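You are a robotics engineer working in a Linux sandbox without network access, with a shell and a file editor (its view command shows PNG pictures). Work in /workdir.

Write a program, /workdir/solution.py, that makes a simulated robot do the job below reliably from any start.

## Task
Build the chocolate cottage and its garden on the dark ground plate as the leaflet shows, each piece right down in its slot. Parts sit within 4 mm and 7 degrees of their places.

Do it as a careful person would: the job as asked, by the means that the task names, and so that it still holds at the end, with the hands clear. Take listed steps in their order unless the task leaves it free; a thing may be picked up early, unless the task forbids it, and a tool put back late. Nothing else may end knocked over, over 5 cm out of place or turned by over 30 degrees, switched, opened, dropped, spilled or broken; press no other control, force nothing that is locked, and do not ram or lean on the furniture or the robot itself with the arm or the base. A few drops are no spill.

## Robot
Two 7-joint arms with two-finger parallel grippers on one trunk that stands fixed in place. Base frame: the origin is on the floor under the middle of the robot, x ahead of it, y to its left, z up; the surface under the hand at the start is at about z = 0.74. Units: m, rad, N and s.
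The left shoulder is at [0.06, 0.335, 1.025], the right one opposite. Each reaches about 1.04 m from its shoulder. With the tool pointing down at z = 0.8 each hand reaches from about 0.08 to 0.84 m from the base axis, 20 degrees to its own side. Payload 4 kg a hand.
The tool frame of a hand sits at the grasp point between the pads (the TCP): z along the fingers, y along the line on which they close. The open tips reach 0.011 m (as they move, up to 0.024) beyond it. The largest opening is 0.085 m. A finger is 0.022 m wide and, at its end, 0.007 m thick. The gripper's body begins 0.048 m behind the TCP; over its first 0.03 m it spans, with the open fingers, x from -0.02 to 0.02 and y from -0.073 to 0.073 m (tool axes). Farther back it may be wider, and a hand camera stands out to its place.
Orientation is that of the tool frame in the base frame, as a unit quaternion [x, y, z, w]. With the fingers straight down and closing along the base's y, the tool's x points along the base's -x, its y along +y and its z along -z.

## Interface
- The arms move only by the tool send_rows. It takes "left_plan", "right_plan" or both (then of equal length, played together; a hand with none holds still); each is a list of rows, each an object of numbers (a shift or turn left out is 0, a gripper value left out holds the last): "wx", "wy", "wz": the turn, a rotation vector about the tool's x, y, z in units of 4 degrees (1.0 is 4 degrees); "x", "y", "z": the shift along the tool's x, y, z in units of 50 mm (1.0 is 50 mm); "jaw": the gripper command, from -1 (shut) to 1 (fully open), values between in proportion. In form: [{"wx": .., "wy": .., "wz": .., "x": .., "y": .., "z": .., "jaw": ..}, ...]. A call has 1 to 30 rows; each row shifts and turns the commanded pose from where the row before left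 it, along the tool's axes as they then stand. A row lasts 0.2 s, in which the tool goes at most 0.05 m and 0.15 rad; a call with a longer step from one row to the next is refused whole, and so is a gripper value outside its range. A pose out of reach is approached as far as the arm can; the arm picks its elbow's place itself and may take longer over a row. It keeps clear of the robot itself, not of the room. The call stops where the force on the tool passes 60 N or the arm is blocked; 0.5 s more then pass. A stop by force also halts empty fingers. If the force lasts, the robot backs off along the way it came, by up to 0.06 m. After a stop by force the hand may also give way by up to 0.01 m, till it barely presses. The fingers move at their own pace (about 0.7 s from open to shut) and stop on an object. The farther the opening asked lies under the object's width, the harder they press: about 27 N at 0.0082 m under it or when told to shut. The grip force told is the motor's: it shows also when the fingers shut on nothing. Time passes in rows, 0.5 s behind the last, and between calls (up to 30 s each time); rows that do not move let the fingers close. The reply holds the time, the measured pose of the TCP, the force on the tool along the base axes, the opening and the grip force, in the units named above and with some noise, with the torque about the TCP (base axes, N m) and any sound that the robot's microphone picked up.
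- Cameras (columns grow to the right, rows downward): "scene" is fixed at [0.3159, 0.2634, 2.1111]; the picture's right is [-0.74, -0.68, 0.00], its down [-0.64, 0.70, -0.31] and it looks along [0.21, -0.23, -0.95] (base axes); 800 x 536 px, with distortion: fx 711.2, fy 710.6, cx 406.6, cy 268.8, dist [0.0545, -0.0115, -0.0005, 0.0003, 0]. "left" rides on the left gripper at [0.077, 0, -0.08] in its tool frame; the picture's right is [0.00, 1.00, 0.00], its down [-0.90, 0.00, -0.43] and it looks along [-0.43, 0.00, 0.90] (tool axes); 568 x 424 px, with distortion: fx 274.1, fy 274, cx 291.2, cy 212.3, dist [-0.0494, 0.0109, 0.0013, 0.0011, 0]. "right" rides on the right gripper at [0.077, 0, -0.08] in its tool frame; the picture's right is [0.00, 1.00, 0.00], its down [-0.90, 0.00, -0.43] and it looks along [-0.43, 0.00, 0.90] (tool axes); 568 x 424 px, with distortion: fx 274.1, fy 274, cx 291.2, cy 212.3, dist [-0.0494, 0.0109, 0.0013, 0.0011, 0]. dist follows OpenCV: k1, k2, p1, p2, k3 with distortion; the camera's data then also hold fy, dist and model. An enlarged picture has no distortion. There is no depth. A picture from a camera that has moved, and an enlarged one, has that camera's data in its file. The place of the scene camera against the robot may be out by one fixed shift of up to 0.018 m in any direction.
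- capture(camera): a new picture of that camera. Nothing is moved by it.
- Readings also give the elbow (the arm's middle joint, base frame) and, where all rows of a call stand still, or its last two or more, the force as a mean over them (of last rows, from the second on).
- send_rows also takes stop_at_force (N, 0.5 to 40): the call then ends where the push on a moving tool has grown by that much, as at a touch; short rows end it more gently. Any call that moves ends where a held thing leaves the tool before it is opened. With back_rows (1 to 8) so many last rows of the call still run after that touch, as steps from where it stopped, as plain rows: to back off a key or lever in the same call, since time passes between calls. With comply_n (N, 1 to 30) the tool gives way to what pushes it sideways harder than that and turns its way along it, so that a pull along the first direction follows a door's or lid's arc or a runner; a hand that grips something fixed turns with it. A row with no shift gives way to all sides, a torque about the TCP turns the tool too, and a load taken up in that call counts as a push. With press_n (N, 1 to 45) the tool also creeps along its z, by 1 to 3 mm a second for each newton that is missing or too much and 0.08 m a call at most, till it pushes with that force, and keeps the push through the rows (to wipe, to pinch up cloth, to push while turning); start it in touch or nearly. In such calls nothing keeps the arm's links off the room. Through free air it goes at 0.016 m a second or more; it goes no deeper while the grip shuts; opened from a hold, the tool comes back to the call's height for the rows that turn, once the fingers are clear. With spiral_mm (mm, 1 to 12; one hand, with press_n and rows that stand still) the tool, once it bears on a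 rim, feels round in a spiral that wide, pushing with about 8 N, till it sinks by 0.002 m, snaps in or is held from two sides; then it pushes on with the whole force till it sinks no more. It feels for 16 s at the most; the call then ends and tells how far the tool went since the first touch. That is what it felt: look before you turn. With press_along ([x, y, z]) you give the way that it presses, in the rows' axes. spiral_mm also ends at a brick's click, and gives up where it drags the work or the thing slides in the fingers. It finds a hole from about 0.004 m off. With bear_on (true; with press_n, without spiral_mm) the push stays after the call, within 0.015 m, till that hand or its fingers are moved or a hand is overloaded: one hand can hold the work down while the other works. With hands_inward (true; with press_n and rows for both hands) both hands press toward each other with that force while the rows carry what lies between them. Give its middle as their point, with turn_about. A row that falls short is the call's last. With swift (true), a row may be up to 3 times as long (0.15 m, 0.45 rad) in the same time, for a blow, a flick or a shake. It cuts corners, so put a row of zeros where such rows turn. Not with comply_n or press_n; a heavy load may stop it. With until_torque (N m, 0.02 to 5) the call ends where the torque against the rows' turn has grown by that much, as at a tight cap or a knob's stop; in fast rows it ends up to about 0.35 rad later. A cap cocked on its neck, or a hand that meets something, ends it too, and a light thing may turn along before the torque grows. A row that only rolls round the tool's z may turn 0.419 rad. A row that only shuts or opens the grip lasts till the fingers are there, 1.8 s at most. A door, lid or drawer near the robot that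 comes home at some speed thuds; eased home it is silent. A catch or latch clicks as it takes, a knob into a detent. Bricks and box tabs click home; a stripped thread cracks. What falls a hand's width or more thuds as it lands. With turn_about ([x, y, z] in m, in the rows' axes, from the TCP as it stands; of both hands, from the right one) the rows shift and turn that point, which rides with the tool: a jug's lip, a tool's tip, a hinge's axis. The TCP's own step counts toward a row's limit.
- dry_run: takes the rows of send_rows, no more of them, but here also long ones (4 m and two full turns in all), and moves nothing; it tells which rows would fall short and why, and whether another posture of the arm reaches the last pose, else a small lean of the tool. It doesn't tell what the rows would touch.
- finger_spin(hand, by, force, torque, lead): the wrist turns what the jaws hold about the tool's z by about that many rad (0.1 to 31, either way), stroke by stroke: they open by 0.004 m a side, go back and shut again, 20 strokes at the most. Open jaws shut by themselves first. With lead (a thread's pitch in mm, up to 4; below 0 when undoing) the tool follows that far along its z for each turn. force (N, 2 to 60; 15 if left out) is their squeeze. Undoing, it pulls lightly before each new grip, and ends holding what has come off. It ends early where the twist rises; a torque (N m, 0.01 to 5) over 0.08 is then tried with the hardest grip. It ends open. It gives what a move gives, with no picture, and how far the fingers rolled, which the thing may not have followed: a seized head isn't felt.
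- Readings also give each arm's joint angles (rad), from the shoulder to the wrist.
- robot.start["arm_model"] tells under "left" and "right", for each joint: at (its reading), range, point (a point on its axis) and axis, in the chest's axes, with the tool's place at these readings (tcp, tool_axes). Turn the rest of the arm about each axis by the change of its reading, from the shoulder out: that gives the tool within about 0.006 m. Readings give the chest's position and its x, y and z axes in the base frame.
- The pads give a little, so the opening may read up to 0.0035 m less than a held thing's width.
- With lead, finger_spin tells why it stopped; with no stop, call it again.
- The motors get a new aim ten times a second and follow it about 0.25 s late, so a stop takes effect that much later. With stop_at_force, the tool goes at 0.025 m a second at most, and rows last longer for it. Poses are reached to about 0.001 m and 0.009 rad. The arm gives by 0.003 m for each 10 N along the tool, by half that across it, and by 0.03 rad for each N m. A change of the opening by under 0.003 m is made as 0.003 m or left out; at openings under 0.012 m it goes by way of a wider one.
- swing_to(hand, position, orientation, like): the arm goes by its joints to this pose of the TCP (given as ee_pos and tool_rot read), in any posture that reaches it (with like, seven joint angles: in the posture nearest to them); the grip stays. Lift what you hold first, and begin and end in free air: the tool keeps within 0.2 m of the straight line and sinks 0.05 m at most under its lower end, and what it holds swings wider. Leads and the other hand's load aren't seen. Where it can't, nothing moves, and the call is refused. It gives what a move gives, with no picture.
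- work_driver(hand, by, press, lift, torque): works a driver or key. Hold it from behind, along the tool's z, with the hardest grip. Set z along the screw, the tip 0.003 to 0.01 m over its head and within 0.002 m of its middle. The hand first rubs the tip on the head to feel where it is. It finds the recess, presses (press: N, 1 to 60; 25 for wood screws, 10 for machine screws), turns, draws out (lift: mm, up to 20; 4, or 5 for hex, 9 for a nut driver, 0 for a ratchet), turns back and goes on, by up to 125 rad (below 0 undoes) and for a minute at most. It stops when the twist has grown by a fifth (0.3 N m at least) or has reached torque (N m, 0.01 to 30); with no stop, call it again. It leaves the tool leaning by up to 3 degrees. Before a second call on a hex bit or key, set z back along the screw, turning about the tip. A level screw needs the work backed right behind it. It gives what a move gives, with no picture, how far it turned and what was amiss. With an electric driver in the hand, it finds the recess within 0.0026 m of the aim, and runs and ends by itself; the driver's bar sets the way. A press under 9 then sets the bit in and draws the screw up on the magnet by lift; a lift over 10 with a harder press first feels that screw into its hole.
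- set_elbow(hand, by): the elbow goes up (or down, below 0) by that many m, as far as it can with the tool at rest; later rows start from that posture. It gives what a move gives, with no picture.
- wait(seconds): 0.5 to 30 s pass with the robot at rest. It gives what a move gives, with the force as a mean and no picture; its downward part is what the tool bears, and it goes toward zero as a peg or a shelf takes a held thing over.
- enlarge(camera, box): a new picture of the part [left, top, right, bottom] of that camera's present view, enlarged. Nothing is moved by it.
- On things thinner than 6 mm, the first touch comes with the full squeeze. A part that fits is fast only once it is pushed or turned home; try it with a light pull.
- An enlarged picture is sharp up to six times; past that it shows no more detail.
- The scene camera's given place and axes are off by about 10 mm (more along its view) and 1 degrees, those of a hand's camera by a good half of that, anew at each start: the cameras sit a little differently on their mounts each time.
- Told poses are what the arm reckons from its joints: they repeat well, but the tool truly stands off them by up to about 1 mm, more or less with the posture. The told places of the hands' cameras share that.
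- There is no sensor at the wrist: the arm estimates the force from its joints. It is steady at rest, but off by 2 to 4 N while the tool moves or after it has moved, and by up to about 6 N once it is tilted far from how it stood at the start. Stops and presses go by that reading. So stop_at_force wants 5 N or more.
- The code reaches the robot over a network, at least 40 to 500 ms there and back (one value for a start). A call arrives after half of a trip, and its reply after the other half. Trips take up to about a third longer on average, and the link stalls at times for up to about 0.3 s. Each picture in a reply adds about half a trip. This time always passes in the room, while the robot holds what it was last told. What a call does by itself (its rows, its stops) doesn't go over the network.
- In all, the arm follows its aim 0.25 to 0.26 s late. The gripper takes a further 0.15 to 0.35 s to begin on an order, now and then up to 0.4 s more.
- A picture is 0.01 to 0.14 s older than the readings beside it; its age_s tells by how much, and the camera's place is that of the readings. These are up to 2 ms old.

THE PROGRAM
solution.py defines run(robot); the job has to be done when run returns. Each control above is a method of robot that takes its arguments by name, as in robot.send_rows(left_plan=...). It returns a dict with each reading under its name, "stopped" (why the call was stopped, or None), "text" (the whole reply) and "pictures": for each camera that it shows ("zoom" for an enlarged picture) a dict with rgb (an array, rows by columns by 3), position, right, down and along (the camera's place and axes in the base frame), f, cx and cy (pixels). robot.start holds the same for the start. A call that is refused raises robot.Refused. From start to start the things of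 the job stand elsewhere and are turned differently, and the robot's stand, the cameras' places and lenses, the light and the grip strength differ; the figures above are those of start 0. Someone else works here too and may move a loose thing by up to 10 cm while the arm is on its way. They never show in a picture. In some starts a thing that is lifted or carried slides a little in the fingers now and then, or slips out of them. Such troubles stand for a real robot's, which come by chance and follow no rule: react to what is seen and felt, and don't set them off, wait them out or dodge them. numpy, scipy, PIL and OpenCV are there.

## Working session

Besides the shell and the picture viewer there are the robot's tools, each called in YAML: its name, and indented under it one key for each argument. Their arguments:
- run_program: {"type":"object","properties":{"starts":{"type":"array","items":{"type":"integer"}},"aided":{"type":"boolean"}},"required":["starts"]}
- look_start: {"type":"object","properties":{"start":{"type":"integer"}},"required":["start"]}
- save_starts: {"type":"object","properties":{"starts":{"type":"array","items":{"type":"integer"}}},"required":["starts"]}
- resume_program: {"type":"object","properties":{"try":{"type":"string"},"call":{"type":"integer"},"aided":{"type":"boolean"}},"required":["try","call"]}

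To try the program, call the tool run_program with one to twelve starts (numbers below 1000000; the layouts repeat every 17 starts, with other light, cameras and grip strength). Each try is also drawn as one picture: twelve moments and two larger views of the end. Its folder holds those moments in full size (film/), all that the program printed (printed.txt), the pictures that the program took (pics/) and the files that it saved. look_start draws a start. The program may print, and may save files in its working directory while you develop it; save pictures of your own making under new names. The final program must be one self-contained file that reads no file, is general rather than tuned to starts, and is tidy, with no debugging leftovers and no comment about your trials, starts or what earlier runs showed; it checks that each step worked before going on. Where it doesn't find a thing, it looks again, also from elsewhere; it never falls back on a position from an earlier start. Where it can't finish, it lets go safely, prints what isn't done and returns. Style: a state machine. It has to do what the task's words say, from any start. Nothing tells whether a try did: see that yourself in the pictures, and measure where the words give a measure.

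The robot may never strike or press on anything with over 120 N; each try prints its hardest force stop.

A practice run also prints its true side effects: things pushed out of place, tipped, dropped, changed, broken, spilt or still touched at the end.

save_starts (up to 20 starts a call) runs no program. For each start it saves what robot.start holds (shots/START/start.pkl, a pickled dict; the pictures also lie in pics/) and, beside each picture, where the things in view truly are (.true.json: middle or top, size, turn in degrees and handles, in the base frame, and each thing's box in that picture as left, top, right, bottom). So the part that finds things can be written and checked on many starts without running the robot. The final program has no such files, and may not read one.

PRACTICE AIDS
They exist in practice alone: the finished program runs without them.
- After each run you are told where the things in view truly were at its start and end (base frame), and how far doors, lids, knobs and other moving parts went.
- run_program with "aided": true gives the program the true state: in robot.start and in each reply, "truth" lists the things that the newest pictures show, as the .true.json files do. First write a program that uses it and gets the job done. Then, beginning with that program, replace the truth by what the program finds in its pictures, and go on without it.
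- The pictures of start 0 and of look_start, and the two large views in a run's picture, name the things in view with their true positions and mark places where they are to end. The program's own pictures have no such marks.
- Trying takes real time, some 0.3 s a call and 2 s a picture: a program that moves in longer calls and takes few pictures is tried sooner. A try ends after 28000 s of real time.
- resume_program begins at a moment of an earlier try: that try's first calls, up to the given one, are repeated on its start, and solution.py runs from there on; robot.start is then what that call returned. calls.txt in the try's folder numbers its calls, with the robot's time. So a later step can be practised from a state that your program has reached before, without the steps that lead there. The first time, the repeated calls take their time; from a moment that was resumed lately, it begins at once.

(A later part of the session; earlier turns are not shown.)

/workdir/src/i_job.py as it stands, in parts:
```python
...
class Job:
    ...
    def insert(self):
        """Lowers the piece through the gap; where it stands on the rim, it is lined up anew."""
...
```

run_program:
  starts: [33,34,35,36,37,38,39,40]
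  aided: true

```text
start 33: the program ran to its end; ended at 2520 s after 1082 calls; force stops 0; side effects: ct stem broken; picture: runs/020_start33/film.png
truly, at the start (base frame, m): chocolate ground plate middle [0.7, -0.031, 0.748], turned -100.0 degrees; chocolate gable middle [0.754, 0.342, 0.792], turned -81.0 degrees; chocolate gable middle [0.705, 0.334, 0.792], turned -81.0 degrees; chocolate side wall middle [0.655, 0.327, 0.775], turned -81.0 degrees; chocolate side wall middle [0.606, 0.319, 0.775], turned -81.0 degrees; pink chocolate door middle [0.624, 0.2, 0.77], turned -81.0 degrees; chocolate chimney middle [0.757, 0.221, 0.799], turned -81.0 degrees; toadstool stalk middle [0.688, 0.21, 0.76], turned -81.0 degrees; lower tree half middle [0.643, -0.246, 0.787], turned -84.0 degrees; upper tree half middle [0.652, -0.335, 0.794], turned -84.0 degrees; chocolate fence middle [0.593, -0.251, 0.762], turned -84.0 degrees; chocolate fence middle [0.603, -0.341, 0.762], turned -84.0 degrees; chocolate fence middle [0.544, -0.256, 0.762], turned -84.0 degrees; chocolate roof middle [0.827, -0.266, 0.749], turned -116.0 degrees; chocolate roof middle [0.763, -0.39, 0.749], turned -88.0 degrees; wafer roll middle [0.735, -0.495, 0.745], turned -69.0 degrees
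truly, at the end (base frame, m): chocolate ground plate middle [0.7, -0.031, 0.748], turned -100.0 degrees; chocolate gable middle [0.675, -0.032, 0.796], turned -100.0 degrees; chocolate gable middle [0.766, -0.047, 0.796], turned -100.0 degrees; chocolate side wall middle [0.726, -0.006, 0.779], turned -10.0 degrees; chocolate side wall middle [0.715, -0.073, 0.779], turned -10.0 degrees; pink chocolate door middle [0.665, -0.03, 0.774], turned -100.0 degrees; chocolate chimney middle [0.727, -0.114, 0.803], turned -100.0 degrees; lower tree half middle [0.739, 0.05, 0.791], turned -100.0 degrees; upper tree half middle [0.782, -0.199, 0.752], turned 15.0 degrees; chocolate fence middle [0.593, -0.251, 0.762], turned -84.0 degrees; chocolate fence middle [0.603, -0.341, 0.762], turned -84.0 degrees; chocolate fence middle [0.544, -0.256, 0.762], turned -84.0 degrees; chocolate roof middle [0.724, -0.017, 0.824], turned 80.0 degrees; chocolate roof middle [0.715, -0.068, 0.831], turned -100.0 degrees; wafer roll middle [0.722, -0.04, 0.85], turned -100.0 degrees; chimney top middle [0.727, -0.113, 0.858], turned -147.0 degrees
The back gable is in its place.
The front gable is in its place.
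The right wall is in its place.
The left wall is in its place.
The chimney is in its place.
The door is in its place.
Setback in CARRY: the roof was let fall
The right roof is in its place.
Setback in LOCATE: the roof is not where it was
Setback in PICK: the roof was let fall
The left roof is in its place.
Setback in CARRY: the chimney top was let fall
The chimney top is in its place.
Setback in PICK: the wafer roll was let fall
The wafer roll is in its place.
Setback in PICK: the toadstool stalk was let fall
The toadstool stalk is in its place.
The lower tree half is in its place.
Setback in PICK: the toadstool hat was let fall
The toadstool hat is in its place.
Setback in CARRY: the upper tree half slipped out of the right hand
Setback in CHOOSE: no grip takes the upper tree half to its place
Setback in CHOOSE: no grip takes the upper tree half to its place
Setback in CHOOSE: no grip takes the upper tree half to its place
Setback in CHOOSE: no grip takes the upper tree half to its place
Setback in CHOOSE: no grip takes the upper tree half to its place
END t 2519.4 calls 1081 pics 287 cpu 413

start 34: the program ran to its end; ended at 2065 s after 705 calls; force stops 0; side effects: none; picture: runs/020_start34/film.png
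truly, at the start (base frame, m): chocolate ground plate middle [0.722, -0.071, 0.748], turned -95.0 degrees; chocolate gable middle [0.709, 0.341, 0.792], turned -82.0 degrees; chocolate gable middle [0.66, 0.334, 0.792], turned -82.0 degrees; chocolate side wall middle [0.61, 0.327, 0.775], turned -82.0 degrees; chocolate side wall middle [0.561, 0.32, 0.775], turned -82.0 degrees; pink chocolate door middle [0.578, 0.201, 0.77], turned -82.0 degrees; chocolate chimney middle [0.711, 0.22, 0.799], turned -82.0 degrees; toadstool stalk middle [0.642, 0.21, 0.76], turned -82.0 degrees; lower tree half middle [0.662, -0.295, 0.787], turned -98.0 degrees; upper tree half middle [0.65, -0.384, 0.794], turned -98.0 degrees; chocolate fence middle [0.613, -0.288, 0.762], turned -98.0 degrees; chocolate fence middle [0.6, -0.377, 0.762], turned -98.0 degrees; chocolate fence middle [0.563, -0.281, 0.762], turned -98.0 degrees; chocolate roof middle [0.789, -0.274, 0.749], turned -93.0 degrees; chocolate roof middle [0.832, -0.379, 0.749], turned -111.0 degrees; wafer roll middle [0.726, -0.507, 0.745], turned -119.0 degrees
truly, at the end (base frame, m): chocolate ground plate middle [0.722, -0.071, 0.748], turned -95.0 degrees; chocolate gable middle [0.698, -0.074, 0.796], turned -95.0 degrees; chocolate gable middle [0.794, -0.083, 0.796], turned -95.0 degrees; chocolate side wall middle [0.747, -0.045, 0.78], turned -5.0 degrees; chocolate side wall middle [0.74, -0.112, 0.779], turned -5.0 degrees; pink chocolate door middle [0.688, -0.073, 0.774], turned -95.0 degrees; chocolate chimney middle [0.755, -0.152, 0.803], turned -95.0 degrees; toadstool stalk middle [0.642, 0.21, 0.76], turned -82.0 degrees; lower tree half middle [0.662, -0.295, 0.787], turned -98.0 degrees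; upper tree half middle [0.65, -0.384, 0.794], turned -98.0 degrees; chocolate fence middle [0.613, -0.288, 0.762], turned -98.0 degrees; chocolate fence middle [0.6, -0.377, 0.762], turned -98.0 degrees; chocolate fence middle [0.563, -0.281, 0.762], turned -98.0 degrees; chocolate roof middle [0.76, -0.013, 0.766], turned -95.0 degrees; chocolate roof middle [0.832, -0.379, 0.749], turned -111.0 degrees; wafer roll middle [0.726, -0.507, 0.745], turned -119.0 degrees
The back gable is in its place.
The front gable is in its place.
The right wall is in its place.
The left wall is in its place.
The chimney is in its place.
The door is in its place.
Setback in CARRY: the roof was let fall
Setback in SURVEY: the roof is not found
Setback in SURVEY: the roof is not found
Setback in CHOOSE: no grip takes the right roof to its place
Setback in CHOOSE: no grip takes the right roof to its place
Setback in CHOOSE: no grip takes the right roof to its place
END t 2064.2 calls 705 pics 253 cpu 206

start 35: the program ran to its end; ended at 5770 s after 1793 calls; force stops 0; side effects: none; picture: runs/020_start35/film.png
truly, at the start (base frame, m): chocolate ground plate middle [0.705, -0.03, 0.748], turned -64.0 degrees; chocolate gable middle [0.7, 0.329, 0.792], turned -93.0 degrees; chocolate gable middle [0.65, 0.331, 0.792], turned -93.0 degrees; chocolate side wall middle [0.6, 0.334, 0.775], turned -93.0 degrees; chocolate side wall middle [0.55, 0.337, 0.775], turned -93.0 degrees; pink chocolate door middle [0.543, 0.217, 0.77], turned -93.0 degrees; chocolate chimney middle [0.678, 0.21, 0.799], turned -93.0 degrees; toadstool stalk middle [0.608, 0.214, 0.76], turned -93.0 degrees; lower tree half middle [0.677, -0.336, 0.787], turned -97.0 degrees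; upper tree half middle [0.665, -0.426, 0.794], turned -97.0 degrees; chocolate fence middle [0.627, -0.33, 0.762], turned -97.0 degrees; chocolate fence middle [0.616, -0.419, 0.762], turned -97.0 degrees; chocolate fence middle [0.578, -0.324, 0.762], turned -97.0 degrees; chocolate roof middle [0.83, -0.28, 0.749], turned -86.0 degrees; chocolate roof middle [0.87, -0.384, 0.749], turned -97.0 degrees; wafer roll middle [0.785, -0.482, 0.745], turned -90.0 degrees
truly, at the end (base frame, m): chocolate ground plate middle [0.705, -0.03, 0.748], turned -64.0 degrees; chocolate gable middle [0.686, -0.045, 0.796], turned 116.0 degrees; pink chocolate door middle [0.677, -0.05, 0.774], turned -64.0 degrees; chocolate chimney middle [0.775, -0.083, 0.803], turned -154.0 degrees; toadstool stalk middle [0.609, 0.213, 0.76], turned -94.0 degrees; lower tree half middle [0.677, -0.336, 0.787], turned -97.0 degrees; upper tree half middle [0.665, -0.426, 0.794], turned -97.0 degrees; chocolate fence middle [0.627, -0.33, 0.762], turned -97.0 degrees; chocolate fence middle [0.616, -0.419, 0.762], turned -97.0 degrees; chocolate fence middle [0.578, -0.324, 0.762], turned -97.0 degrees; chocolate roof middle [0.738, -0.045, 0.824], turned -65.0 degrees; chocolate roof middle [0.718, -0.005, 0.824], turned 116.0 degrees; wafer roll middle [0.727, -0.025, 0.85], turned -64.0 degrees; chimney top middle [0.775, -0.083, 0.858], turned -135.0 degrees; toadstool hat middle [0.782, 0.23, 0.749], turned -101.0 degrees; small slotted board middle [0.622, -0.37, 0.746], turned -97.0 degrees
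The back gable is in its place.
The front gable is in its place.
The right wall is in its place.
The left wall is in its place.
The chimney is in its place.
The door is in its place.
Setback in CARRY: the roof was let fall
The right roof is in its place.
Setback in PICK: the roof was let fall
The left roof is in its place.
Setback in CARRY: the chimney top was let fall
The chimney top is in its place.
Setback in PICK: the wafer roll was let fall
The wafer roll is in its place.
Setback in PICK: the toadstool stalk was let fall
Setback in SURVEY: the toadstool stalk is not found
Setback in SURVEY: the toadstool stalk is not found
Setback in SURVEY: the toadstool stalk is not found
Setback in SURVEY: the toadstool stalk is not found
Setback in SURVEY: the toadstool stalk is not found
END t 5769.5 calls 1793 pics 595 cpu 598

start 36: the program ran to its end; ended at 1736 s after 677 calls; force stops 0; side effects: none; picture: runs/020_start36/film.png
truly, at the start (base frame, m): chocolate ground plate middle [0.699, -0.049, 0.748], turned -85.0 degrees; chocolate gable middle [0.697, 0.32, 0.792], turned -81.0 degrees; chocolate gable middle [0.647, 0.311, 0.792], turned -81.0 degrees; chocolate side wall middle [0.598, 0.303, 0.775], turned -81.0 degrees; chocolate side wall middle [0.549, 0.295, 0.775], turned -81.0 degrees; pink chocolate door middle [0.568, 0.177, 0.77], turned -81.0 degrees; chocolate chimney middle [0.701, 0.199, 0.799], turned -81.0 degrees; toadstool stalk middle [0.632, 0.187, 0.76], turned -81.0 degrees; lower tree half middle [0.656, -0.302, 0.787], turned -96.0 degrees; upper tree half middle [0.646, -0.392, 0.794], turned -96.0 degrees; chocolate fence middle [0.606, -0.297, 0.762], turned -96.0 degrees; chocolate fence middle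 [0.597, -0.386, 0.762], turned -96.0 degrees; chocolate fence middle [0.557, -0.291, 0.762], turned -96.0 degrees; chocolate roof middle [0.777, -0.248, 0.749], turned -102.0 degrees; chocolate roof middle [0.891, -0.366, 0.749], turned -114.0 degrees; wafer roll middle [0.695, -0.487, 0.745], turned -55.0 degrees
truly, at the end (base frame, m): chocolate ground plate middle [0.699, -0.049, 0.748], turned -85.0 degrees; chocolate gable middle [0.673, -0.056, 0.796], turned -85.0 degrees; chocolate gable middle [0.767, -0.047, 0.796], turned -85.0 degrees; chocolate side wall middle [0.718, -0.018, 0.779], turned 5.0 degrees; chocolate side wall middle [0.724, -0.086, 0.779], turned 5.0 degrees; chocolate chimney middle [0.745, -0.122, 0.803], turned -85.0 degrees; toadstool stalk middle [0.632, 0.187, 0.76], turned -81.0 degrees; lower tree half middle [0.656, -0.302, 0.787], turned -96.0 degrees; upper tree half middle [0.646, -0.392, 0.794], turned -96.0 degrees; chocolate fence middle [0.606, -0.297, 0.762], turned -96.0 degrees; chocolate fence middle [0.597, -0.386, 0.762], turned -96.0 degrees; chocolate fence middle [0.557, -0.291, 0.762], turned -96.0 degrees; chocolate roof middle [0.723, -0.074, 0.824], turned -85.0 degrees; chocolate roof middle [0.704, 0.039, 0.766], turned 96.0 degrees; wafer roll middle [0.695, -0.487, 0.745], turned -55.0 degrees; chimney top middle [0.928, 0.277, 0.749], turned -59.0 degrees
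The back gable is in its place.
The front gable is in its place.
The right wall is in its place.
The left wall is in its place.
The chimney is in its place.
The door is in its place.
Setback in CARRY: the roof was let fall
The right roof is in its place.
Setback in PICK: the roof was let fall
Setback in CARRY: the roof slipped out of the left hand
Setback in LOCATE: the roof is not where it was
Setback in SURVEY: the roof is not found
Setback in CHOOSE: no grip takes the left roof to its place
END t 1735.4 calls 677 pics 226 cpu 173

start 37: the program ran to its end; ended at 1406 s after 574 calls; force stops 0; side effects: ct gable1 is still touched; picture: runs/020_start37/film.png
truly, at the start (base frame, m): chocolate ground plate middle [0.733, -0.051, 0.748], turned -79.0 degrees; chocolate gable middle [0.687, 0.321, 0.792], turned -86.0 degrees; chocolate gable middle [0.637, 0.318, 0.792], turned -86.0 degrees; chocolate side wall middle [0.587, 0.314, 0.775], turned -86.0 degrees; chocolate side wall middle [0.537, 0.31, 0.775], turned -86.0 degrees; pink chocolate door middle [0.546, 0.191, 0.77], turned -86.0 degrees; chocolate chimney middle [0.681, 0.201, 0.799], turned -86.0 degrees; toadstool stalk middle [0.611, 0.195, 0.76], turned -86.0 degrees; lower tree half middle [0.65, -0.273, 0.787], turned -81.0 degrees; upper tree half middle [0.665, -0.362, 0.794], turned -81.0 degrees; chocolate fence middle [0.601, -0.281, 0.762], turned -81.0 degrees; chocolate fence middle [0.616, -0.37, 0.762], turned -81.0 degrees; chocolate fence middle [0.552, -0.289, 0.762], turned -81.0 degrees; chocolate roof middle [0.778, -0.278, 0.749], turned -100.0 degrees; chocolate roof middle [0.792, -0.383, 0.749], turned -92.0 degrees; wafer roll middle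 [0.692, -0.506, 0.745], turned -71.0 degrees
truly, at the end (base frame, m): chocolate ground plate middle [0.733, -0.051, 0.748], turned -79.0 degrees; chocolate gable middle [0.708, -0.061, 0.796], turned -79.0 degrees; chocolate gable middle [0.801, -0.043, 0.928], turned -79.0 degrees; chocolate side wall middle [0.749, -0.018, 0.779], turned 11.0 degrees; chocolate side wall middle [0.762, -0.084, 0.78], turned 11.0 degrees; pink chocolate door middle [0.701, -0.063, 0.774], turned -79.0 degrees; chocolate chimney middle [0.789, -0.124, 0.804], turned -79.0 degrees; toadstool stalk middle [0.611, 0.195, 0.76], turned -86.0 degrees; lower tree half middle [0.65, -0.273, 0.787], turned -81.0 degrees; upper tree half middle [0.665, -0.362, 0.794], turned -81.0 degrees; chocolate fence middle [0.601, -0.281, 0.762], turned -81.0 degrees; chocolate fence middle [0.616, -0.37, 0.762], turned -81.0 degrees; chocolate fence middle [0.552, -0.289, 0.762], turned -81.0 degrees; chocolate roof middle [0.767, -0.103, 0.787], turned 107.0 degrees; chocolate roof middle [0.792, -0.383, 0.749], turned -92.0 degrees; wafer roll middle [0.692, -0.506, 0.745], turned -71.0 degrees
The back gable is in its place.
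The front gable is in its place.
The right wall is in its place.
The left wall is in its place.
The chimney is in its place.
The door is in its place.
Setback in CARRY: the roof was let fall
The right roof is in its place.
Setback in INSERT: the plate is not where it was
Setback in SURVEY: the ground plate is not found
Setback in SURVEY: the ground plate is not found
Setback in SURVEY: the ground plate is not found
END t 1405.2 calls 574 pics 218 cpu 178

start 38: the program ran to its end; ended at 6117 s after 2162 calls; force stops 0; side effects: none; picture: runs/020_start38/film.png
truly, at the start (base frame, m): chocolate ground plate middle [0.707, -0.018, 0.748], turned -100.0 degrees; chocolate gable middle [0.702, 0.328, 0.792], turned -88.0 degrees; chocolate gable middle [0.652, 0.326, 0.792], turned -88.0 degrees; chocolate side wall middle [0.602, 0.325, 0.775], turned -88.0 degrees; chocolate side wall middle [0.552, 0.323, 0.775], turned -88.0 degrees; pink chocolate door middle [0.556, 0.203, 0.77], turned -88.0 degrees; chocolate chimney middle [0.691, 0.208, 0.799], turned -88.0 degrees; toadstool stalk middle [0.621, 0.205, 0.76], turned -88.0 degrees; lower tree half middle [0.664, -0.238, 0.787], turned -89.0 degrees; upper tree half middle [0.667, -0.328, 0.794], turned -89.0 degrees; chocolate fence middle [0.614, -0.239, 0.762], turned -89.0 degrees; chocolate fence middle [0.617, -0.329, 0.762], turned -89.0 degrees; chocolate fence middle [0.564, -0.24, 0.762], turned -89.0 degrees; chocolate roof middle [0.774, -0.231, 0.749], turned -102.0 degrees; chocolate roof middle [0.789, -0.371, 0.749], turned -67.0 degrees; wafer roll middle [0.757, -0.486, 0.745], turned -68.0 degrees
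truly, at the end (base frame, m): chocolate ground plate middle [0.707, -0.018, 0.748], turned -100.0 degrees; chocolate side wall middle [0.722, -0.06, 0.779], turned -10.0 degrees; pink chocolate door middle [0.672, -0.018, 0.774], turned -100.0 degrees; chocolate chimney middle [0.734, -0.096, 0.804], turned -100.0 degrees; lower tree half middle [0.746, 0.063, 0.791], turned -100.0 degrees; upper tree half middle [0.776, -0.258, 0.743], turned 118.0 degrees; chocolate fence middle [0.614, -0.239, 0.762], turned -89.0 degrees; chocolate fence middle [0.617, -0.329, 0.762], turned -89.0 degrees; chocolate fence middle [0.564, -0.24, 0.762], turned -89.0 degrees; chocolate roof middle [0.724, -0.049, 0.824], turned -100.0 degrees; chocolate roof middle [0.731, -0.004, 0.824], turned 80.0 degrees; wafer roll middle [0.727, -0.027, 0.85], turned -100.0 degrees; chimney top middle [0.736, -0.09, 0.858], turned 152.0 degrees; toadstool hat middle [0.663, -0.106, 0.782], turned -107.0 degrees; small slotted board middle [0.615, -0.279, 0.746], turned -89.0 degrees; large slotted board middle [0.628, 0.271, 0.746], turned -88.0 degrees
The back gable is in its place.
The front gable is in its place.
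The right wall is in its place.
The left wall is in its place.
The chimney is in its place.
The door is in its place.
Setback in CARRY: the roof was let fall
The right roof is in its place.
Setback in PICK: the roof was let fall
The left roof is in its place.
Setback in CARRY: the chimney top was let fall
The chimney top is in its place.
Setback in PICK: the wafer roll was let fall
The wafer roll is in its place.
Setback in PICK: the toadstool stalk was let fall
Setback in SURVEY: the toadstool stalk is not found
The toadstool stalk is in its place.
The lower tree half is in its place.
Setback in PICK: the toadstool hat was let fall
The toadstool hat is in its place.
Setback in CARRY: the upper tree half was let fall
Setback in SURVEY: the chimney is not found
Setback in SURVEY: the chimney is not found
Setback in SURVEY: the chimney is not found
Setback in SURVEY: the chimney is not found
Setback in SURVEY: the chimney is not found
END t 6117.0 calls 2162 pics 688 cpu 714

start 39: the program ran to its end; ended at 872 s after 400 calls; force stops 0; side effects: none; picture: runs/020_start39/film.png
truly, at the start (base frame, m): chocolate ground plate middle [0.666, -0.038, 0.748], turned -105.0 degrees; chocolate gable middle [0.723, 0.361, 0.792], turned -75.0 degrees; chocolate gable middle [0.675, 0.347, 0.792], turned -75.0 degrees; chocolate side wall middle [0.627, 0.334, 0.775], turned -75.0 degrees; chocolate side wall middle [0.579, 0.321, 0.775], turned -75.0 degrees; pink chocolate door middle [0.611, 0.205, 0.77], turned -75.0 degrees; chocolate chimney middle [0.741, 0.241, 0.799], turned -75.0 degrees; toadstool stalk middle [0.673, 0.222, 0.76], turned -75.0 degrees; lower tree half middle [0.664, -0.259, 0.787], turned -84.0 degrees; upper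 tree half middle [0.673, -0.349, 0.794], turned -84.0 degrees; chocolate fence middle [0.614, -0.264, 0.762], turned -84.0 degrees; chocolate fence middle [0.623, -0.354, 0.762], turned -84.0 degrees; chocolate fence middle [0.564, -0.269, 0.762], turned -84.0 degrees; chocolate roof middle [0.783, -0.277, 0.749], turned -99.0 degrees; chocolate roof middle [0.778, -0.392, 0.749], turned -94.0 degrees; wafer roll middle [0.736, -0.488, 0.745], turned -104.0 degrees
truly, at the end (base frame, m): chocolate ground plate middle [0.666, -0.038, 0.748], turned -105.0 degrees; chocolate gable middle [0.641, -0.037, 0.796], turned -105.0 degrees; chocolate gable middle [0.73, -0.06, 0.796], turned -105.0 degrees; chocolate side wall middle [0.694, -0.016, 0.779], turned -15.0 degrees; chocolate side wall middle [0.677, -0.082, 0.779], turned -15.0 degrees; pink chocolate door middle [0.631, -0.034, 0.774], turned -105.0 degrees; chocolate chimney middle [0.685, -0.123, 0.803], turned -105.0 degrees; toadstool stalk middle [0.673, 0.222, 0.76], turned -75.0 degrees; lower tree half middle [0.664, -0.259, 0.787], turned -84.0 degrees; upper tree half middle [0.673, -0.349, 0.794], turned -84.0 degrees; chocolate fence middle [0.614, -0.264, 0.762], turned -84.0 degrees; chocolate fence middle [0.623, -0.354, 0.762], turned -84.0 degrees; chocolate fence middle [0.564, -0.269, 0.762], turned -84.0 degrees; chocolate roof middle [0.734, -0.176, 0.758], turned -15.0 degrees; chocolate roof middle [0.824, -0.36, 0.749], turned -95.0 degrees; wafer roll middle [0.736, -0.488, 0.745], turned -104.0 degrees
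Setback in PICK: the gable slipped out of the left hand
The back gable is in its place.
The front gable is in its place.
The right wall is in its place.
The left wall is in its place.
The chimney is in its place.
The door is in its place.
Setback in PICK: the roof is no longer where it was
Setback in CARRY: the roof was let fall
Setback in CHOOSE: no grip takes the right roof to its place
Setback in CHOOSE: no grip takes the right roof to its place
Setback in CHOOSE: no grip takes the right roof to its place
END t 871.4 calls 400 pics 143 cpu 118

start 40: the program ran to its end; ended at 2189 s after 766 calls; force stops 0; side effects: none; picture: runs/020_start40/film.png
truly, at the start (base frame, m): chocolate ground plate middle [0.682, -0.074, 0.748], turned -94.0 degrees; chocolate gable middle [0.711, 0.324, 0.792], turned -89.0 degrees; chocolate gable middle [0.661, 0.323, 0.792], turned -89.0 degrees; chocolate side wall middle [0.611, 0.322, 0.775], turned -89.0 degrees; chocolate side wall middle [0.561, 0.321, 0.775], turned -89.0 degrees; pink chocolate door middle [0.563, 0.202, 0.77], turned -89.0 degrees; chocolate chimney middle [0.698, 0.204, 0.799], turned -89.0 degrees; toadstool stalk middle [0.628, 0.203, 0.76], turned -89.0 degrees; lower tree half middle [0.643, -0.312, 0.787], turned -73.0 degrees; upper tree half middle [0.669, -0.398, 0.794], turned -73.0 degrees; chocolate fence middle [0.595, -0.326, 0.762], turned -73.0 degrees; chocolate fence middle [0.621, -0.412, 0.762], turned -73.0 degrees; chocolate fence middle [0.547, -0.34, 0.762], turned -73.0 degrees; chocolate roof middle [0.782, -0.262, 0.749], turned -91.0 degrees; chocolate roof middle [0.853, -0.375, 0.749], turned -95.0 degrees; wafer roll middle [0.85,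 -0.478, 0.745], turned -101.0 degrees
truly, at the end (base frame, m): chocolate ground plate middle [0.682, -0.074, 0.748], turned -94.0 degrees; chocolate gable middle [0.657, -0.077, 0.796], turned -94.0 degrees; chocolate gable middle [0.75, -0.083, 0.796], turned -94.0 degrees; chocolate side wall middle [0.706, -0.046, 0.779], turned -4.0 degrees; chocolate side wall middle [0.702, -0.114, 0.779], turned -4.0 degrees; pink chocolate door middle [0.647, -0.076, 0.774], turned -94.0 degrees; chocolate chimney middle [0.717, -0.153, 0.803], turned -94.0 degrees; toadstool stalk middle [0.628, 0.203, 0.76], turned -89.0 degrees; lower tree half middle [0.643, -0.312, 0.787], turned -73.0 degrees; upper tree half middle [0.669, -0.398, 0.794], turned -73.0 degrees; chocolate fence middle [0.595, -0.326, 0.762], turned -73.0 degrees; chocolate fence middle [0.621, -0.412, 0.762], turned -73.0 degrees; chocolate fence middle [0.547, -0.34, 0.762], turned -73.0 degrees; chocolate roof middle [0.705, 0.015, 0.766], turned -84.0 degrees; chocolate roof middle [0.853, -0.375, 0.749], turned -95.0 degrees; wafer roll middle [0.85, -0.478, 0.745], turned -101.0 degrees
The back gable is in its place.
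The front gable is in its place.
The right wall is in its place.
The left wall is in its place.
The chimney is in its place.
The door is in its place.
Setback in CARRY: the roof was let fall
Setback in SURVEY: the roof is not found
Setback in SURVEY: the roof is not found
The back gable is in its place.
The front gable is in its place.
Setback in CHOOSE: no grip takes the right roof to its place
END t 2188.0 calls 766 pics 272 cpu 218
```

```bash
cd /workdir; export OMP_NUM_THREADS=1; cat mont.py; ls runs/020_start34/film; python3 - <<'E'
import cv2,glob,sys
sys.path.insert(0,'/workdir')
from mont import mont
ims=[];ls=[]
for s in range(33,41):
    f=sorted(glob.glob(f'/workdir/runs/020_start{s}/film/*'))
    im=cv2.imread(f'/workdir/runs/020_start{s}/film.png'); print(im.shape,f[-3:])
E
```

```text
import sys, cv2, numpy as np
def mont(ims, cols, out, scale=1.0, labels=None):
    ims=[cv2.imread(i) if isinstance(i,str) else i for i in ims]
    h=max(i.shape[0] for i in ims); w=max(i.shape[1] for i in ims)
    rows=(len(ims)+cols-1)//cols
    M=np.zeros((rows*h,cols*w,3),np.uint8)
    for k,i in enumerate(ims):
        r,c=divmod(k,cols); M[r*h:r*h+i.shape[0],c*w:c*w+i.shape[1]]=i
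        if labels: cv2.putText(M,str(labels[k]),(c*w+5,r*h+22),0,0.7,(0,255,255),2)
    if scale!=1: M=cv2.resize(M,None,fx=scale,fy=scale,interpolation=cv2.INTER_AREA if scale<1 else cv2.INTER_CUBIC)
    cv2.imwrite(out,M)
if __name__=="__main__":
    mont(sys.argv[4:],int(sys.argv[2]),sys.argv[1],float(sys.argv[3]),[a.split('/')[-1][:12] for a in sys.argv[4:]])
00_0s.png
01_60s.png
02_124s.png
03_212s.png
04_335s.png
05_464s.png
06_724s.png
07_950s.png
08_1179s.png
09_1470s.png
10_1731s.png
11_2065s.png
(1000, 1280, 3) ['/workdir/runs/020_start33/film/09_1728s.png', '/workdir/runs/020_start33/film/10_2129s.png', '/workdir/runs/020_start33/film/11_2520s.png']
(1000, 1280, 3) ['/workdir/runs/020_start34/film/09_1470s.png', '/workdir/runs/020_start34/film/10_1731s.png', '/workdir/runs/020_start34/film/11_2065s.png']
(1000, 1280, 3) ['/workdir/runs/020_start35/film/09_4414s.png', '/workdir/runs/020_start35/film/10_5153s.png', '/workdir/runs/020_start35/film/11_5770s.png']
(1000, 1280, 3) ['/workdir/runs/020_start36/film/09_1251s.png', '/workdir/runs/020_start36/film/10_1557s.png', '/workdir/runs/020_start36/film/11_1736s.png']
(1000, 1280, 3) ['/workdir/runs/020_start37/film/09_1059s.png', '/workdir/runs/020_start37/film/10_1245s.png', '/workdir/runs/020_start37/film/11_1406s.png']
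(1000, 1280, 3) ['/workdir/runs/020_start38/film/09_4283s.png', '/workdir/runs/020_start38/film/10_5263s.png', '/workdir/runs/020_start38/film/11_6117s.png']
(1000, 1280, 3) ['/workdir/runs/020_start39/film/09_569s.png', '/workdir/runs/020_start39/film/10_782s.png', '/workdir/runs/020_start39/film/11_872s.png']
(1000, 1280, 3) ['/workdir/runs/020_start40/film/09_1558s.png', '/workdir/runs/020_start40/film/10_1931s.png', '/workdir/runs/020_start40/film/11_2189s.png']
```

```bash
cd /workdir && cat src/d_vision.py src/d_vision2.py src/d_vision3.py
```

```text
# ---------------------------------------------------------------- fitting models to the edges in pictures

TONES = np.array([(3, 0, 1 / 3), (-3, -3, 1 / 3), (0, 3, 1 / 3)])     # from log colour to two hues and the brightness
DARKNESS = 12                                                         # added to colours before their log is taken


class Sight:
    """A pinhole camera on its mount at a station of the tool, with the things that it may show."""

    def __init__(self, f, centre, size, station, mount, things):
        self.f, self.centre, self.size = float(f), np.array(centre, float), np.array(size)
        self.station, self.mount, self.things = station, mount, things

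    @property
    def pose(self):
        return self.station.local @ self.mount.local

    def project(self, points):
        local = apply(inv(self.pose), points)
        return self.f * local[..., :2] / np.maximum(local[..., 2:], 1e-3) + self.centre, local[..., 2]

    def rays(self, pixels):
        flat = (np.atleast_2d(pixels) - self.centre) / self.f
        return unit(np.c_[flat, np.ones(len(flat))]) @ self.pose[:3, :3].T

    def shows(self, pixels, margin=3):
        return ((pixels >= margin) & (pixels < self.size - 1 - margin)).all(-1)


class View(Sight):
    """A sight with its picture, freed of distortion."""

    def __init__(self, picture, station, mount, things):
        self.rgb = np.asarray(picture["rgb"], np.float32)[..., :3]
        super().__init__(picture["f"], (picture["cx"], picture["cy"]), self.rgb.shape[1::-1], station, mount, things)
        if picture.get("dist") is not None:
            lens = np.array([[self.f, 0, self.centre[0]], [0, picture["fy"], self.centre[1]], [0, 0, 1]])
            plain = lens.copy()
            plain[1, 1] = self.f
            self.rgb = cv2.undistort(self.rgb, lens, np.asarray(picture["dist"], float), None, plain)

    def sample(self, pixels):
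        pixels = pixels.astype(np.float32)
        return cv2.remap(self.rgb, pixels[..., 0], pixels[..., 1], cv2.INTER_LINEAR, borderMode=cv2.BORDER_REPLICATE)


def outline_points(sight, thing, spacing=7):
    """Points along the thing's outlines and creases that face the camera, with their directions in the picture."""
    T = thing.pose
    a, b, n1, n2 = thing.shape.edges.transpose(1, 0, 2)
    to_eye = apply(inv(T), sight.pose[:3, 3]) - a
    front1, front2 = (n1 * to_eye).sum(1) > 0, (n2 * to_eye).sum(1) > 0
    chosen = (front1 != front2) | (front1 & ((n1 * n2).sum(1) < 0.6))
    a, b = apply(T, a[chosen]), apply(T, b[chosen])
    (pa, da), (pb, db) = sight.project(a), sight.project(b)
    length = np.where(np.minimum(da, db) > 0.02, np.linalg.norm(pb - pa, axis=1), 0)
    counts = np.where(length > 2.5, np.clip(length // spacing, 1, 150), 0).astype(int)
    edge = np.repeat(np.arange(len(a)), counts)
    share = (np.arange(len(edge)) - np.repeat(np.cumsum(counts) - counts, counts) + 0.5) / counts[edge]
    points, along = a[edge] + (b - a)[edge] * share[:, None], unit(pb - pa)[edge]
    inside = sight.shows(sight.project(points)[0], 4)
    return points[inside], along[inside]


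class Trace:
    """The edges of some things that a sight should show, and what its picture shows across each of them."""

    def __init__(self, sight, traced):
        self.sight, self.traced, eye = sight, traced, sight.pose[:3, 3]
        outlines = [outline_points(sight, thing) for thing in traced]
        points, along = (np.vstack(v) for v in zip(*outlines))
        owner = np.repeat(np.arange(len(traced)), [len(p) for p, _ in outlines])
        pixels, across = sight.project(points)[0], along[:, ::-1] * [-1, 1]
        rays = sight.rays(np.vstack([pixels + aside * across for aside in (0, -0.9, 0.9, -3.2, 3.2)]))
        things = traced + [thing for thing in sight.things if thing not in traced]
        depth, colour, normal = [np.split(v, 5) for v in cast(things, eye, rays)]
        seen = depth[0] > np.linalg.norm(points - eye, axis=1) - 0.25 * MM
        contrast = np.log((PALETTE[colour[2]] + DARKNESS) / (PALETTE[colour[1]] + DARKNESS)) @ TONES
        jump = np.abs(np.minimum(depth[1], 9) - np.minimum(depth[2], 9)) > 6 * MM
        plain = contrast.any(1) & (colour[1] == colour[3]) & (colour[2] == colour[4])
        keep = seen & (contrast.any(1) | jump | ((normal[1] * normal[2]).sum(1) < 0.6))
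        self.points, self.owner, self.pixels, self.along, self.across, self.contrast, self.plain = (
            v[keep] for v in (points, owner, pixels, along, across, contrast, plain))
        self.per_mm = sight.f * MM / sight.project(self.points)[1]
        self.noise = np.hypot(0.5, 0.12 * self.per_mm)

    def rates(self, frames):
        """By how many pixels each edge moves across itself for a change of each frame."""
        sight = self.sight
        aside = ((self.pixels - sight.centre) * self.across).sum(1) / sight.f
        pull = (np.c_[self.across, -aside] * (self.per_mm / MM)[:, None]) @ sight.pose[:3, :3].T
        columns = []
        for frame in frames:
            riding = np.array([frame in thing.chain for thing in self.traced], float)[self.owner]
            T = (sight.pose if frame is sight.mount else frame.pose) @ frame.pivot
            rates = np.c_[pull @ T[:3, :3], np.cross(self.points - T[:3, 3], pull) @ T[:3, :3]]
            columns.append(rates * (riding - (frame in (sight.station, sight.mount)))[:, None])
        return np.hstack(columns)

    def scan(self, reach):
        """Strength (0 to 1, at peaks only) and exact offset of the picture's edges across each model edge."""
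        steps = np.arange(-reach - 3, reach + 4)
        ray = self.pixels[:, None] + steps[None, :, None] * self.across[:, None]
        profile = np.mean([self.sight.sample(ray + k * self.along[:, None]) for k in (-2, -1, 0, 1, 2)], axis=0)
        smooth, gradient = gaussian_filter1d(profile, 1.0, axis=1) + DARKNESS, gaussian_filter1d(profile, 1.0, axis=1, order=1)
        slope, level = (gradient / smooth) @ TONES, smooth.mean(2)
        hue_step, light_step = np.linalg.norm(self.contrast[:, :2], axis=1, keepdims=True), self.contrast[:, 2:]
        hue = (slope[..., :2] * unit(self.contrast[:, None, :2])).sum(2)
        light = np.where(np.abs(light_step) > 0.7, slope[..., 2] * np.sign(light_step), np.abs(slope[..., 2]))
        trust = hue_step / (hue_step + np.abs(light_step) + 0.15)       # shadows change the light, but not the hue
        rise = trust * hue + (1 - trust) * np.where(trust > 0.7, np.minimum(light, 3 * hue), light)
        faint = np.maximum(0.06 * (trust * hue_step + (1 - trust) * np.abs(light_step)), 0.012 + 2.5 / level)
        before, here, after = (np.linalg.norm(gradient[:, k:k - 6], axis=2) for k in (2, 3, 4))
        peak = (here >= before) & (here > after) & (rise[:, 3:-3] > 0) & self.sight.shows(ray[:, 3:-3], 1)
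        strength = np.where(peak, (rise ** 2 / (rise ** 2 + faint ** 2))[:, 3:-3], 0)
        fine = np.where(peak, (before - after) / np.minimum(2 * (before - 2 * here + after), -1e-6), 0)
        return strength * np.where(self.plain, 1, 0.5)[:, None], steps[3:-3] + fine


def trace_all(views, traced):
    return [trace for trace in (Trace(view, traced) for view in views) if len(trace.points)]


def best_step(rates, strength, now, spread):
    """Cross-entropy search for the change that lays the most model edges on edges of the pictures."""
    rng = np.random.default_rng(0)
    some = rng.permutation(len(rates))[:600]
    rates, strength = rates[some], strength[some]
    rows, reach = np.arange(len(rates)), strength.shape[1] // 2
    best, centre, root = np.zeros(len(now)), np.zeros(len(now)), np.diag(1.3 * spread)
    offsets = np.arange(2 * reach + 1)
    for _ in range(6):
        blur = max(1.2, 0.22 * np.median(np.linalg.norm(rates @ root, axis=1)))
        kernel = np.exp(-0.5 * (np.subtract.outer(offsets, offsets) / blur) ** 2)
        table = np.zeros((len(rates), 2 * reach + 3), np.float32)
        for k in offsets:
            table[:, k + 1] = (strength * kernel[k]).max(1)
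        tries = np.vstack([best, centre + rng.standard_normal((1200, len(now))) @ root.T])
        cells = np.clip(np.rint(tries @ rates.T).astype(int) + reach + 1, 0, 2 * reach + 2)
        score = table[rows, cells].mean(1) - 0.002 * (((tries + now) / spread) ** 2).sum(1)
        elite = tries[np.argsort(-score)[:50]]
        best, centre = elite[0], elite[:15].mean(0)
        root = np.linalg.cholesky(np.cov(elite.T) + np.diag((0.02 * spread) ** 2))
    return best


def fit(views, frames, traced, searches=1, rounds=2):
    """Changes the freed frames till the traced things lie on the pictures' edges: by wide searches, then finely."""
    spread = np.concatenate([frame.spread for frame in frames])
    for wide in [True] * searches + [False] * rounds:
        traces = trace_all(views, traced)
        if not traces:
            return
        rates, noise = np.vstack([t.rates(frames) for t in traces]), np.concatenate([t.noise for t in traces])
        reach = int(np.clip(3 * np.percentile(np.linalg.norm(rates * spread, axis=1), 90), 8, 80)) if wide else 8
        strength, offset = (np.vstack(v) for v in zip(*[t.scan(reach) for t in traces]))
        now = np.concatenate([frame.change for frame in frames])
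        step = best_step(rates, strength, now, spread) if wide else np.zeros(len(now))
        for slack in (5, 3.5, 2.5, 2, 1.5, 1.5):
            miss = offset - (rates @ step)[:, None]
            belief = strength * np.exp(-0.5 * (miss / (slack * noise)[:, None]) ** 2)
            pick = np.arange(len(rates)), belief.argmax(1)
            weighted = rates.T * (belief[pick] / (3 * noise) ** 2)
            step = np.linalg.solve(weighted @ rates + np.diag(spread ** -2.0), weighted @ offset[pick] - now / spread ** 2)
        for frame, change in zip(frames, step.reshape(-1, 6)):
            frame.change = frame.change + change


def agreement(views, traced):
    """The share of the things' plain colour edges that the pictures show, and how many there should be."""
    hits = []
    for trace in trace_all(views, traced):
        strength, offset = trace.scan(5)
        close = np.abs(offset) < (1.2 + 0.35 * trace.per_mm)[:, None]
        hits += list(((strength * close).max(1) > 0.3)[trace.plain])
    return (float(np.mean(hits)) if hits else 0.0), len(hits)


def support(views, traced):
    """The agreement, which counts for less where few edges show."""
    share, count = agreement(views, traced)
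    return share * min(count / 20, 1)


def refind(views, thing, doubts):
    """Fits a freed thing under ever wider doubts (price, spread, turn about y); gives the price of the one borne out."""
    verdicts, base = [], thing.base
    for price, spread, degrees in doubts:
        if not verdicts or max(verdict[0] for verdict in verdicts) < 0.93 - price:
            thing.base, thing.change = base @ thing.pivot @ turn(Y, degrees) @ inv(thing.pivot), np.zeros(6)
            fit(views, [thing.allow(spread)], [thing], searches=1 + (price > 0.1) + (price > 0.2))
            share = support(views, [thing])
            if not verdicts or share > 0.5 + price:
                verdicts.append((share - price, price, thing.base, thing.change, thing.spread))
    _, price, thing.base, thing.change, thing.spread = max(verdicts, key=lambda verdict: verdict[0])
    return price


def exposure(sight, things):
    """The share of the things' edges that nothing else hides."""
    bare = Sight(sight.f, sight.centre, sight.size, sight.station, sight.mount, [])
    return len(Trace(sight, things).points) / max(len(Trace(bare, things).points), 1)


def information(sight, thing):
    """How much a sight would tell about the freed thing's pose."""
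    trace = Trace(sight, [thing])
    rates = trace.rates([thing])
    weight = np.clip(np.linalg.norm(trace.contrast, axis=1), 0.05, np.where(trace.plain, 1, 0.3))
    return (rates.T * weight / (3 * trace.noise) ** 2) @ rates


# ---------------------------------------------------------------- finding things by their colours

BENCH = np.array([(0.42, -0.72), (1.06, 0.72)])
SHADES = [COLOUR_ID[name] for name in ("dark", "milk", "black", "slot")]


def tones(rgb):
    """Two hues and the brightness, on log scales."""
    rgb = np.log(np.concatenate([rgb, rgb.mean(-1, keepdims=True)], axis=-1) + 4)
    return np.stack([rgb[..., 0] - rgb[..., 1], rgb[..., 2] - rgb[..., 1], rgb[..., 3]], axis=-1)


def unlikeness(seen, colour):
    """How unlike a colour of the palette these tones are; shade and paleness count for little."""
    known = tones(PALETTE[colour])
    off, strength, way = seen - known, np.hypot(*known[:2]), unit(known[:2] + 1e-6)
    grain = 0.015 + 0.01 * np.exp(np.log(PALETTE[0, 0]) - seen[..., 2])
    along, across = grain + 0.22 * strength, grain + 0.06 * strength
    light = off[..., 2] / np.where(off[..., 2] < 0, 0.5, 0.28)
    return ((off[..., :2] @ way / along) ** 2 + (off[..., :2] @ (way[::-1] * (1, -1)) / across) ** 2 + light ** 2
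            + 2 * np.log(along * across / 0.025 ** 2))


@lru_cache(maxsize=4)
def colour_classes(view):
    """For each pixel the nearest colour of the palette, judged against the bright grey of the table."""
    seen = tones(cv2.GaussianBlur(view.rgb, (0, 0), 0.9))
    bright = seen[seen[..., 2] > np.percentile(seen[..., 2], 97) - 0.5]
    grey = bright[np.argsort(np.hypot(*bright[:, :2].T))[:len(bright) // 2]]
    seen += tones(PALETTE[0]) - np.median(grey, axis=0)
    colours = np.array([colour for name, colour in COLOUR_ID.items() if name not in ("robot", "slot")])
    return colours[np.argmin([unlikeness(seen, colour) for colour in colours], axis=0)]


def draw(sight, things, shrink=1):
    """The things' colours as the sight would show them, -1 elsewhere."""
    canvas = np.full(tuple(-(-sight.size[::-1] // shrink)), -1, np.int16)
    to_camera, patches = inv(sight.pose), []
    for thing in things:
        T = thing.pose
        for s in thing.shape.bulk:
            local = apply(to_camera @ T, s.points)
            if local[:, 2].min() > 0.01:
                pixels = (sight.f * local[:, :2] / local[:, 2:] + sight.centre) / shrink
                patches.append((apply(T, s.points)[:, 2].max(), s.colour, np.clip(pixels, -4000, 4000)))
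    for _, colour, pixels in sorted(patches, key=lambda patch: patch[0]):
        cv2.fillConvexPoly(canvas, cv2.convexHull(np.rint(pixels * 4).astype(np.int32)), colour, cv2.LINE_8, 2)
    return canvas


def on_level(sight, pixel, z):
    eye, ray = sight.pose[:3, 3], sight.rays(np.array(pixel, float))[0]
    return eye + ray * (z - eye[2]) / min(ray[2], -0.05)


def blobs(view, shape):
    """The picture's colour classes, the pixels that known things may account for, and blobs of the shape's colours."""
    colours = [s.colour for s in sorted(shape.bulk, key=lambda s: -np.prod(s.high - s.low))]
    colours = colours[:1] + [c for c in colours if c != COLOUR_ID["cream"]]
    classes, shades = colour_classes(view), SHADES * (COLOUR_ID["dark"] in colours)
    classes = np.where(np.isin(classes, shades), COLOUR_ID["dark"], classes)
    known = np.isin(draw(view, view.things), colours + shades + [COLOUR_ID["black"], COLOUR_ID["robot"]])
    known = cv2.dilate(known.astype(np.uint8), np.ones((5, 5), np.uint8)) > 0
    wanted = cv2.morphologyEx((np.isin(classes, colours) & ~known).astype(np.uint8), cv2.MORPH_OPEN, np.ones((2, 2), np.uint8))
    _, labels, stats, _ = cv2.connectedComponentsWithStats(wanted)
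    hulls = [cv2.convexHull(cv2.findNonZero((labels == k).astype(np.uint8))) for k in np.argsort(-stats[1:, 4])[:25] + 1]
    return classes, known, [cv2.fillConvexPoly(np.zeros(labels.shape, np.uint8), hull, 1) > 0 for hull in hulls]


def guesses(view, kind, level):
    """For each blob that the kind may be, resting as usual on the table, the poses that cover it best; the likeliest first."""
    shape, found = kind.shape, []
    classes, known, areas = blobs(view, shape)
    shrink = 2 if shape.radius > 0.06 else 1
    classes, shown = classes[::shrink, ::shrink], ~known[::shrink, ::shrink]

    def centre(mask, z):
        moments = cv2.moments(mask.astype(np.uint8))
        return on_level(view, np.array([moments["m10"], moments["m01"]]) / max(moments["m00"], 1) * shrink, z)

    for area in (area[::shrink, ::shrink] & shown for area in areas):
        spot, covers = centre(area, level), []
        if area.sum() < 12 or (spot[:2] < BENCH[0]).any() or (spot[:2] > BENCH[1]).any():
            continue
        for heading in np.arange(0, 360 / kind.turns, 15):
            T = kind.resting(kind.rests[0], heading, level)
            middle = apply(T, shape.middle)
            target = centre(area, middle[2])
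            T = shift(target - middle) @ T
            cover = (draw(view, [Thing(shape, T)], shrink) >= 0) & shown
            if not 0.25 < area.sum() / max(cover.sum(), 1) < 3:
                break
            T = shift(target - centre(cover, middle[2])) @ T
            drawn = draw(view, [Thing(shape, T)], shrink)
            cover = (drawn >= 0) & shown
            covers.append((((cover & area).sum() + (cover & (drawn == classes)).sum()) / 2 / (cover | area).sum(), T))
        covers.sort(key=lambda entry: -entry[0])
        if covers and covers[0][0] > 0.35:
            found.append((covers[0][0], [T for share, T in covers[:6] if share > covers[0][0] - 0.12]))
    return [poses for _, poses in sorted(found, key=lambda entry: -entry[0])]


# ---------------------------------------------------------------- finding a fallen piece, however it lies

STRANGE = 17        # the unlikeness above which a pixel is taken to show something else altogether


class Evidence:
    """How much each pixel of a view speaks for a colour, against the one that the known things would show there."""

    def __init__(self, view, colours):
        self.f, self.centre, self.to_camera = view.f / 2, (view.centre - 0.5) / 2, inv(view.pose)
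        self.size = view.size // 2
        seen = tones(cv2.resize(view.rgb[:2 * self.size[1], :2 * self.size[0]], self.size, interpolation=cv2.INTER_AREA))
        rays = view.rays(np.indices(self.size[::-1])[::-1].reshape(2, -1).T * 2 + 0.5)
        depth, expected, _ = (v.reshape(seen.shape[:2] + v.shape[1:]) for v in cast(view.things, view.pose[:3, 3], rays))
        self.depth = (depth.ravel() * (rays @ view.pose[:3, 2])).astype(np.float32)
        plain = ~np.isin(expected, [COLOUR_ID["black"], COLOUR_ID["robot"]])
        seen = seen - np.median((seen - tones(PALETTE)[expected])[plain if plain.any() else ~plain], axis=0)
        usual = np.full(expected.shape, STRANGE)
        for colour in np.unique(expected):
            near = cv2.dilate((expected == colour).astype(np.uint8), np.ones((3, 3), np.uint8)) > 0
            usual[near] = np.minimum(usual[near], unlikeness(seen[near], colour))
        self.gains = np.zeros((len(PALETTE), usual.size), np.float32)
        for colour in colours:
            self.gains[colour] = np.tanh((usual - unlikeness(seen, colour)) / 4).ravel()

    def at(self, local, colours):
        """The gain at points in the camera's frame, and whether the view shows them at all."""
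        depth = np.maximum(local[..., 2], 0.01)
        u, v = (np.rint(self.f * local[..., k] / depth + self.centre[k]).astype(int) for k in (0, 1))
        inside = (u >= 0) & (u < self.size[0]) & (v >= 0) & (v < self.size[1])
        cells = np.where(inside, v * self.size[0] + u, 0)
        shown = inside & (depth < self.depth[cells] + 2 * MM)
        return self.gains[colours, cells] * shown, shown

    def score(self, poses, points, normals, colours):
        """For each pose of the speckle, the gain summed over the area that it would cover."""
        poses = (self.to_camera @ poses).astype(np.float32)
        local = swept(points.astype(np.float32), poses)
        facing = np.maximum(-(unit(poses[:, :3, 3])[:, None] @ poses[:, :3, :3])[:, 0] @ normals.T, 0)
        return (self.at(local, colours)[0] * facing).mean(1)


def jolted(poses, pivot, sizes, rng):
    """The poses, each shifted and turned about its pivot at random."""
    rots = Rotation.from_rotvec(rng.normal(0, sizes[1], (len(poses), 3))).as_matrix()
    out = poses.copy()
    out[:, :3, :3] = rots @ poses[:, :3, :3]
    out[:, :3, 3] += apply(poses, pivot) - apply(out, pivot) + rng.normal(0, sizes[0], (len(poses), 3))
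    return out


def likely_poses(views, kind, low, high):
    """Distinct poses in this box of space at which the kind explains the views' odd colours, the best first."""
    shape, rng = kind.shape, np.random.default_rng(0)
    points, normals, colours = shape.speckle
    evidence = [Evidence(view, np.unique(colours)) for view in views]

    def score(poses, count):
        sunk = np.clip((low[2] - swept(shape.corners[::3], poses)[..., 2].min(1)) / (20 * MM) - 0.1, 0, 1)
        middles = apply(poses, shape.middle)
        outside = np.linalg.norm(middles - np.clip(middles, low, high), axis=1)
        gains = np.sort([e.score(poses, points[:count], normals[:count], colours[:count]) for e in evidence], axis=0)
        gains[-1] = np.minimum(gains[-1], 3 * gains[-2] + 0.03)      # one view alone does not tell how far a thing is
        return gains.mean(0) - 0.2 * sunk - 5 * outside

    def improve(poses, sizes, count):
        for size in sizes:
            tries = np.concatenate([poses[:, None], jolted(np.repeat(poses, 23, axis=0), shape.middle, (
                size * shape.radius * 0.5, size), rng).reshape(-1, 23, 4, 4)], axis=1)
            scores = score(tries.reshape(-1, 4, 4), count).reshape(len(poses), -1)
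            poses = tries[np.arange(len(poses)), scores.argmax(1)]
        kept, cloud = [], swept(points[:60], poses)
        for k in np.argsort(-scores.max(1)):
            alike = swept(points[:60], poses[k] @ kind.symmetries)
            if all(np.linalg.norm(alike - cloud[j], axis=2).mean(1).min() > 0.15 * shape.radius for j in kept):
                kept.append(k)
        return poses[kept]

    spots = rng.uniform(low, high, (300000, 3))
    anchors = rng.integers(len(points), size=len(spots))
    gains, shown = np.sum([e.at(apply(e.to_camera, spots), colours[anchors]) for e in evidence], axis=0)
    chosen = np.repeat(np.argsort(-gains / (shown + 1.5))[:1500], 8)
    poses = np.tile(np.eye(4), (len(chosen), 1, 1))
    lying = Rotation.from_euler("xz", np.c_[rng.choice((0, 90, 180, 270), len(poses)), rng.uniform(0, 360, len(poses))], True)
    poses[:, :3, :3] = np.where(rng.random((len(poses), 1, 1)) < 0.4, lying.as_matrix(), Rotation.random(len(poses), rng).as_matrix())
    poses[:, :3, 3] = spots[chosen] - np.einsum("kij,kj->ki", poses[:, :3, :3], points[anchors[chosen]])
    poses = improve(poses[np.argsort(-score(poses, 80))[:80]], np.geomspace(0.3, 0.1, 8), 120)[:6]
    flips = [shift(shape.middle) @ turn(axis, degrees) @ shift(-shape.middle) for axis in (X, Y, Z) for degrees in (90, 180, 270)]
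    poses = improve(np.array([T @ flip for T in poses for flip in [np.eye(4)] + flips]), np.geomspace(0.2, 0.06, 8), 200)[:12]
    poses = improve(poses, np.geomspace(0.1, 0.015, 16), 500)
    return list(zip(score(poses, 500), poses))
```

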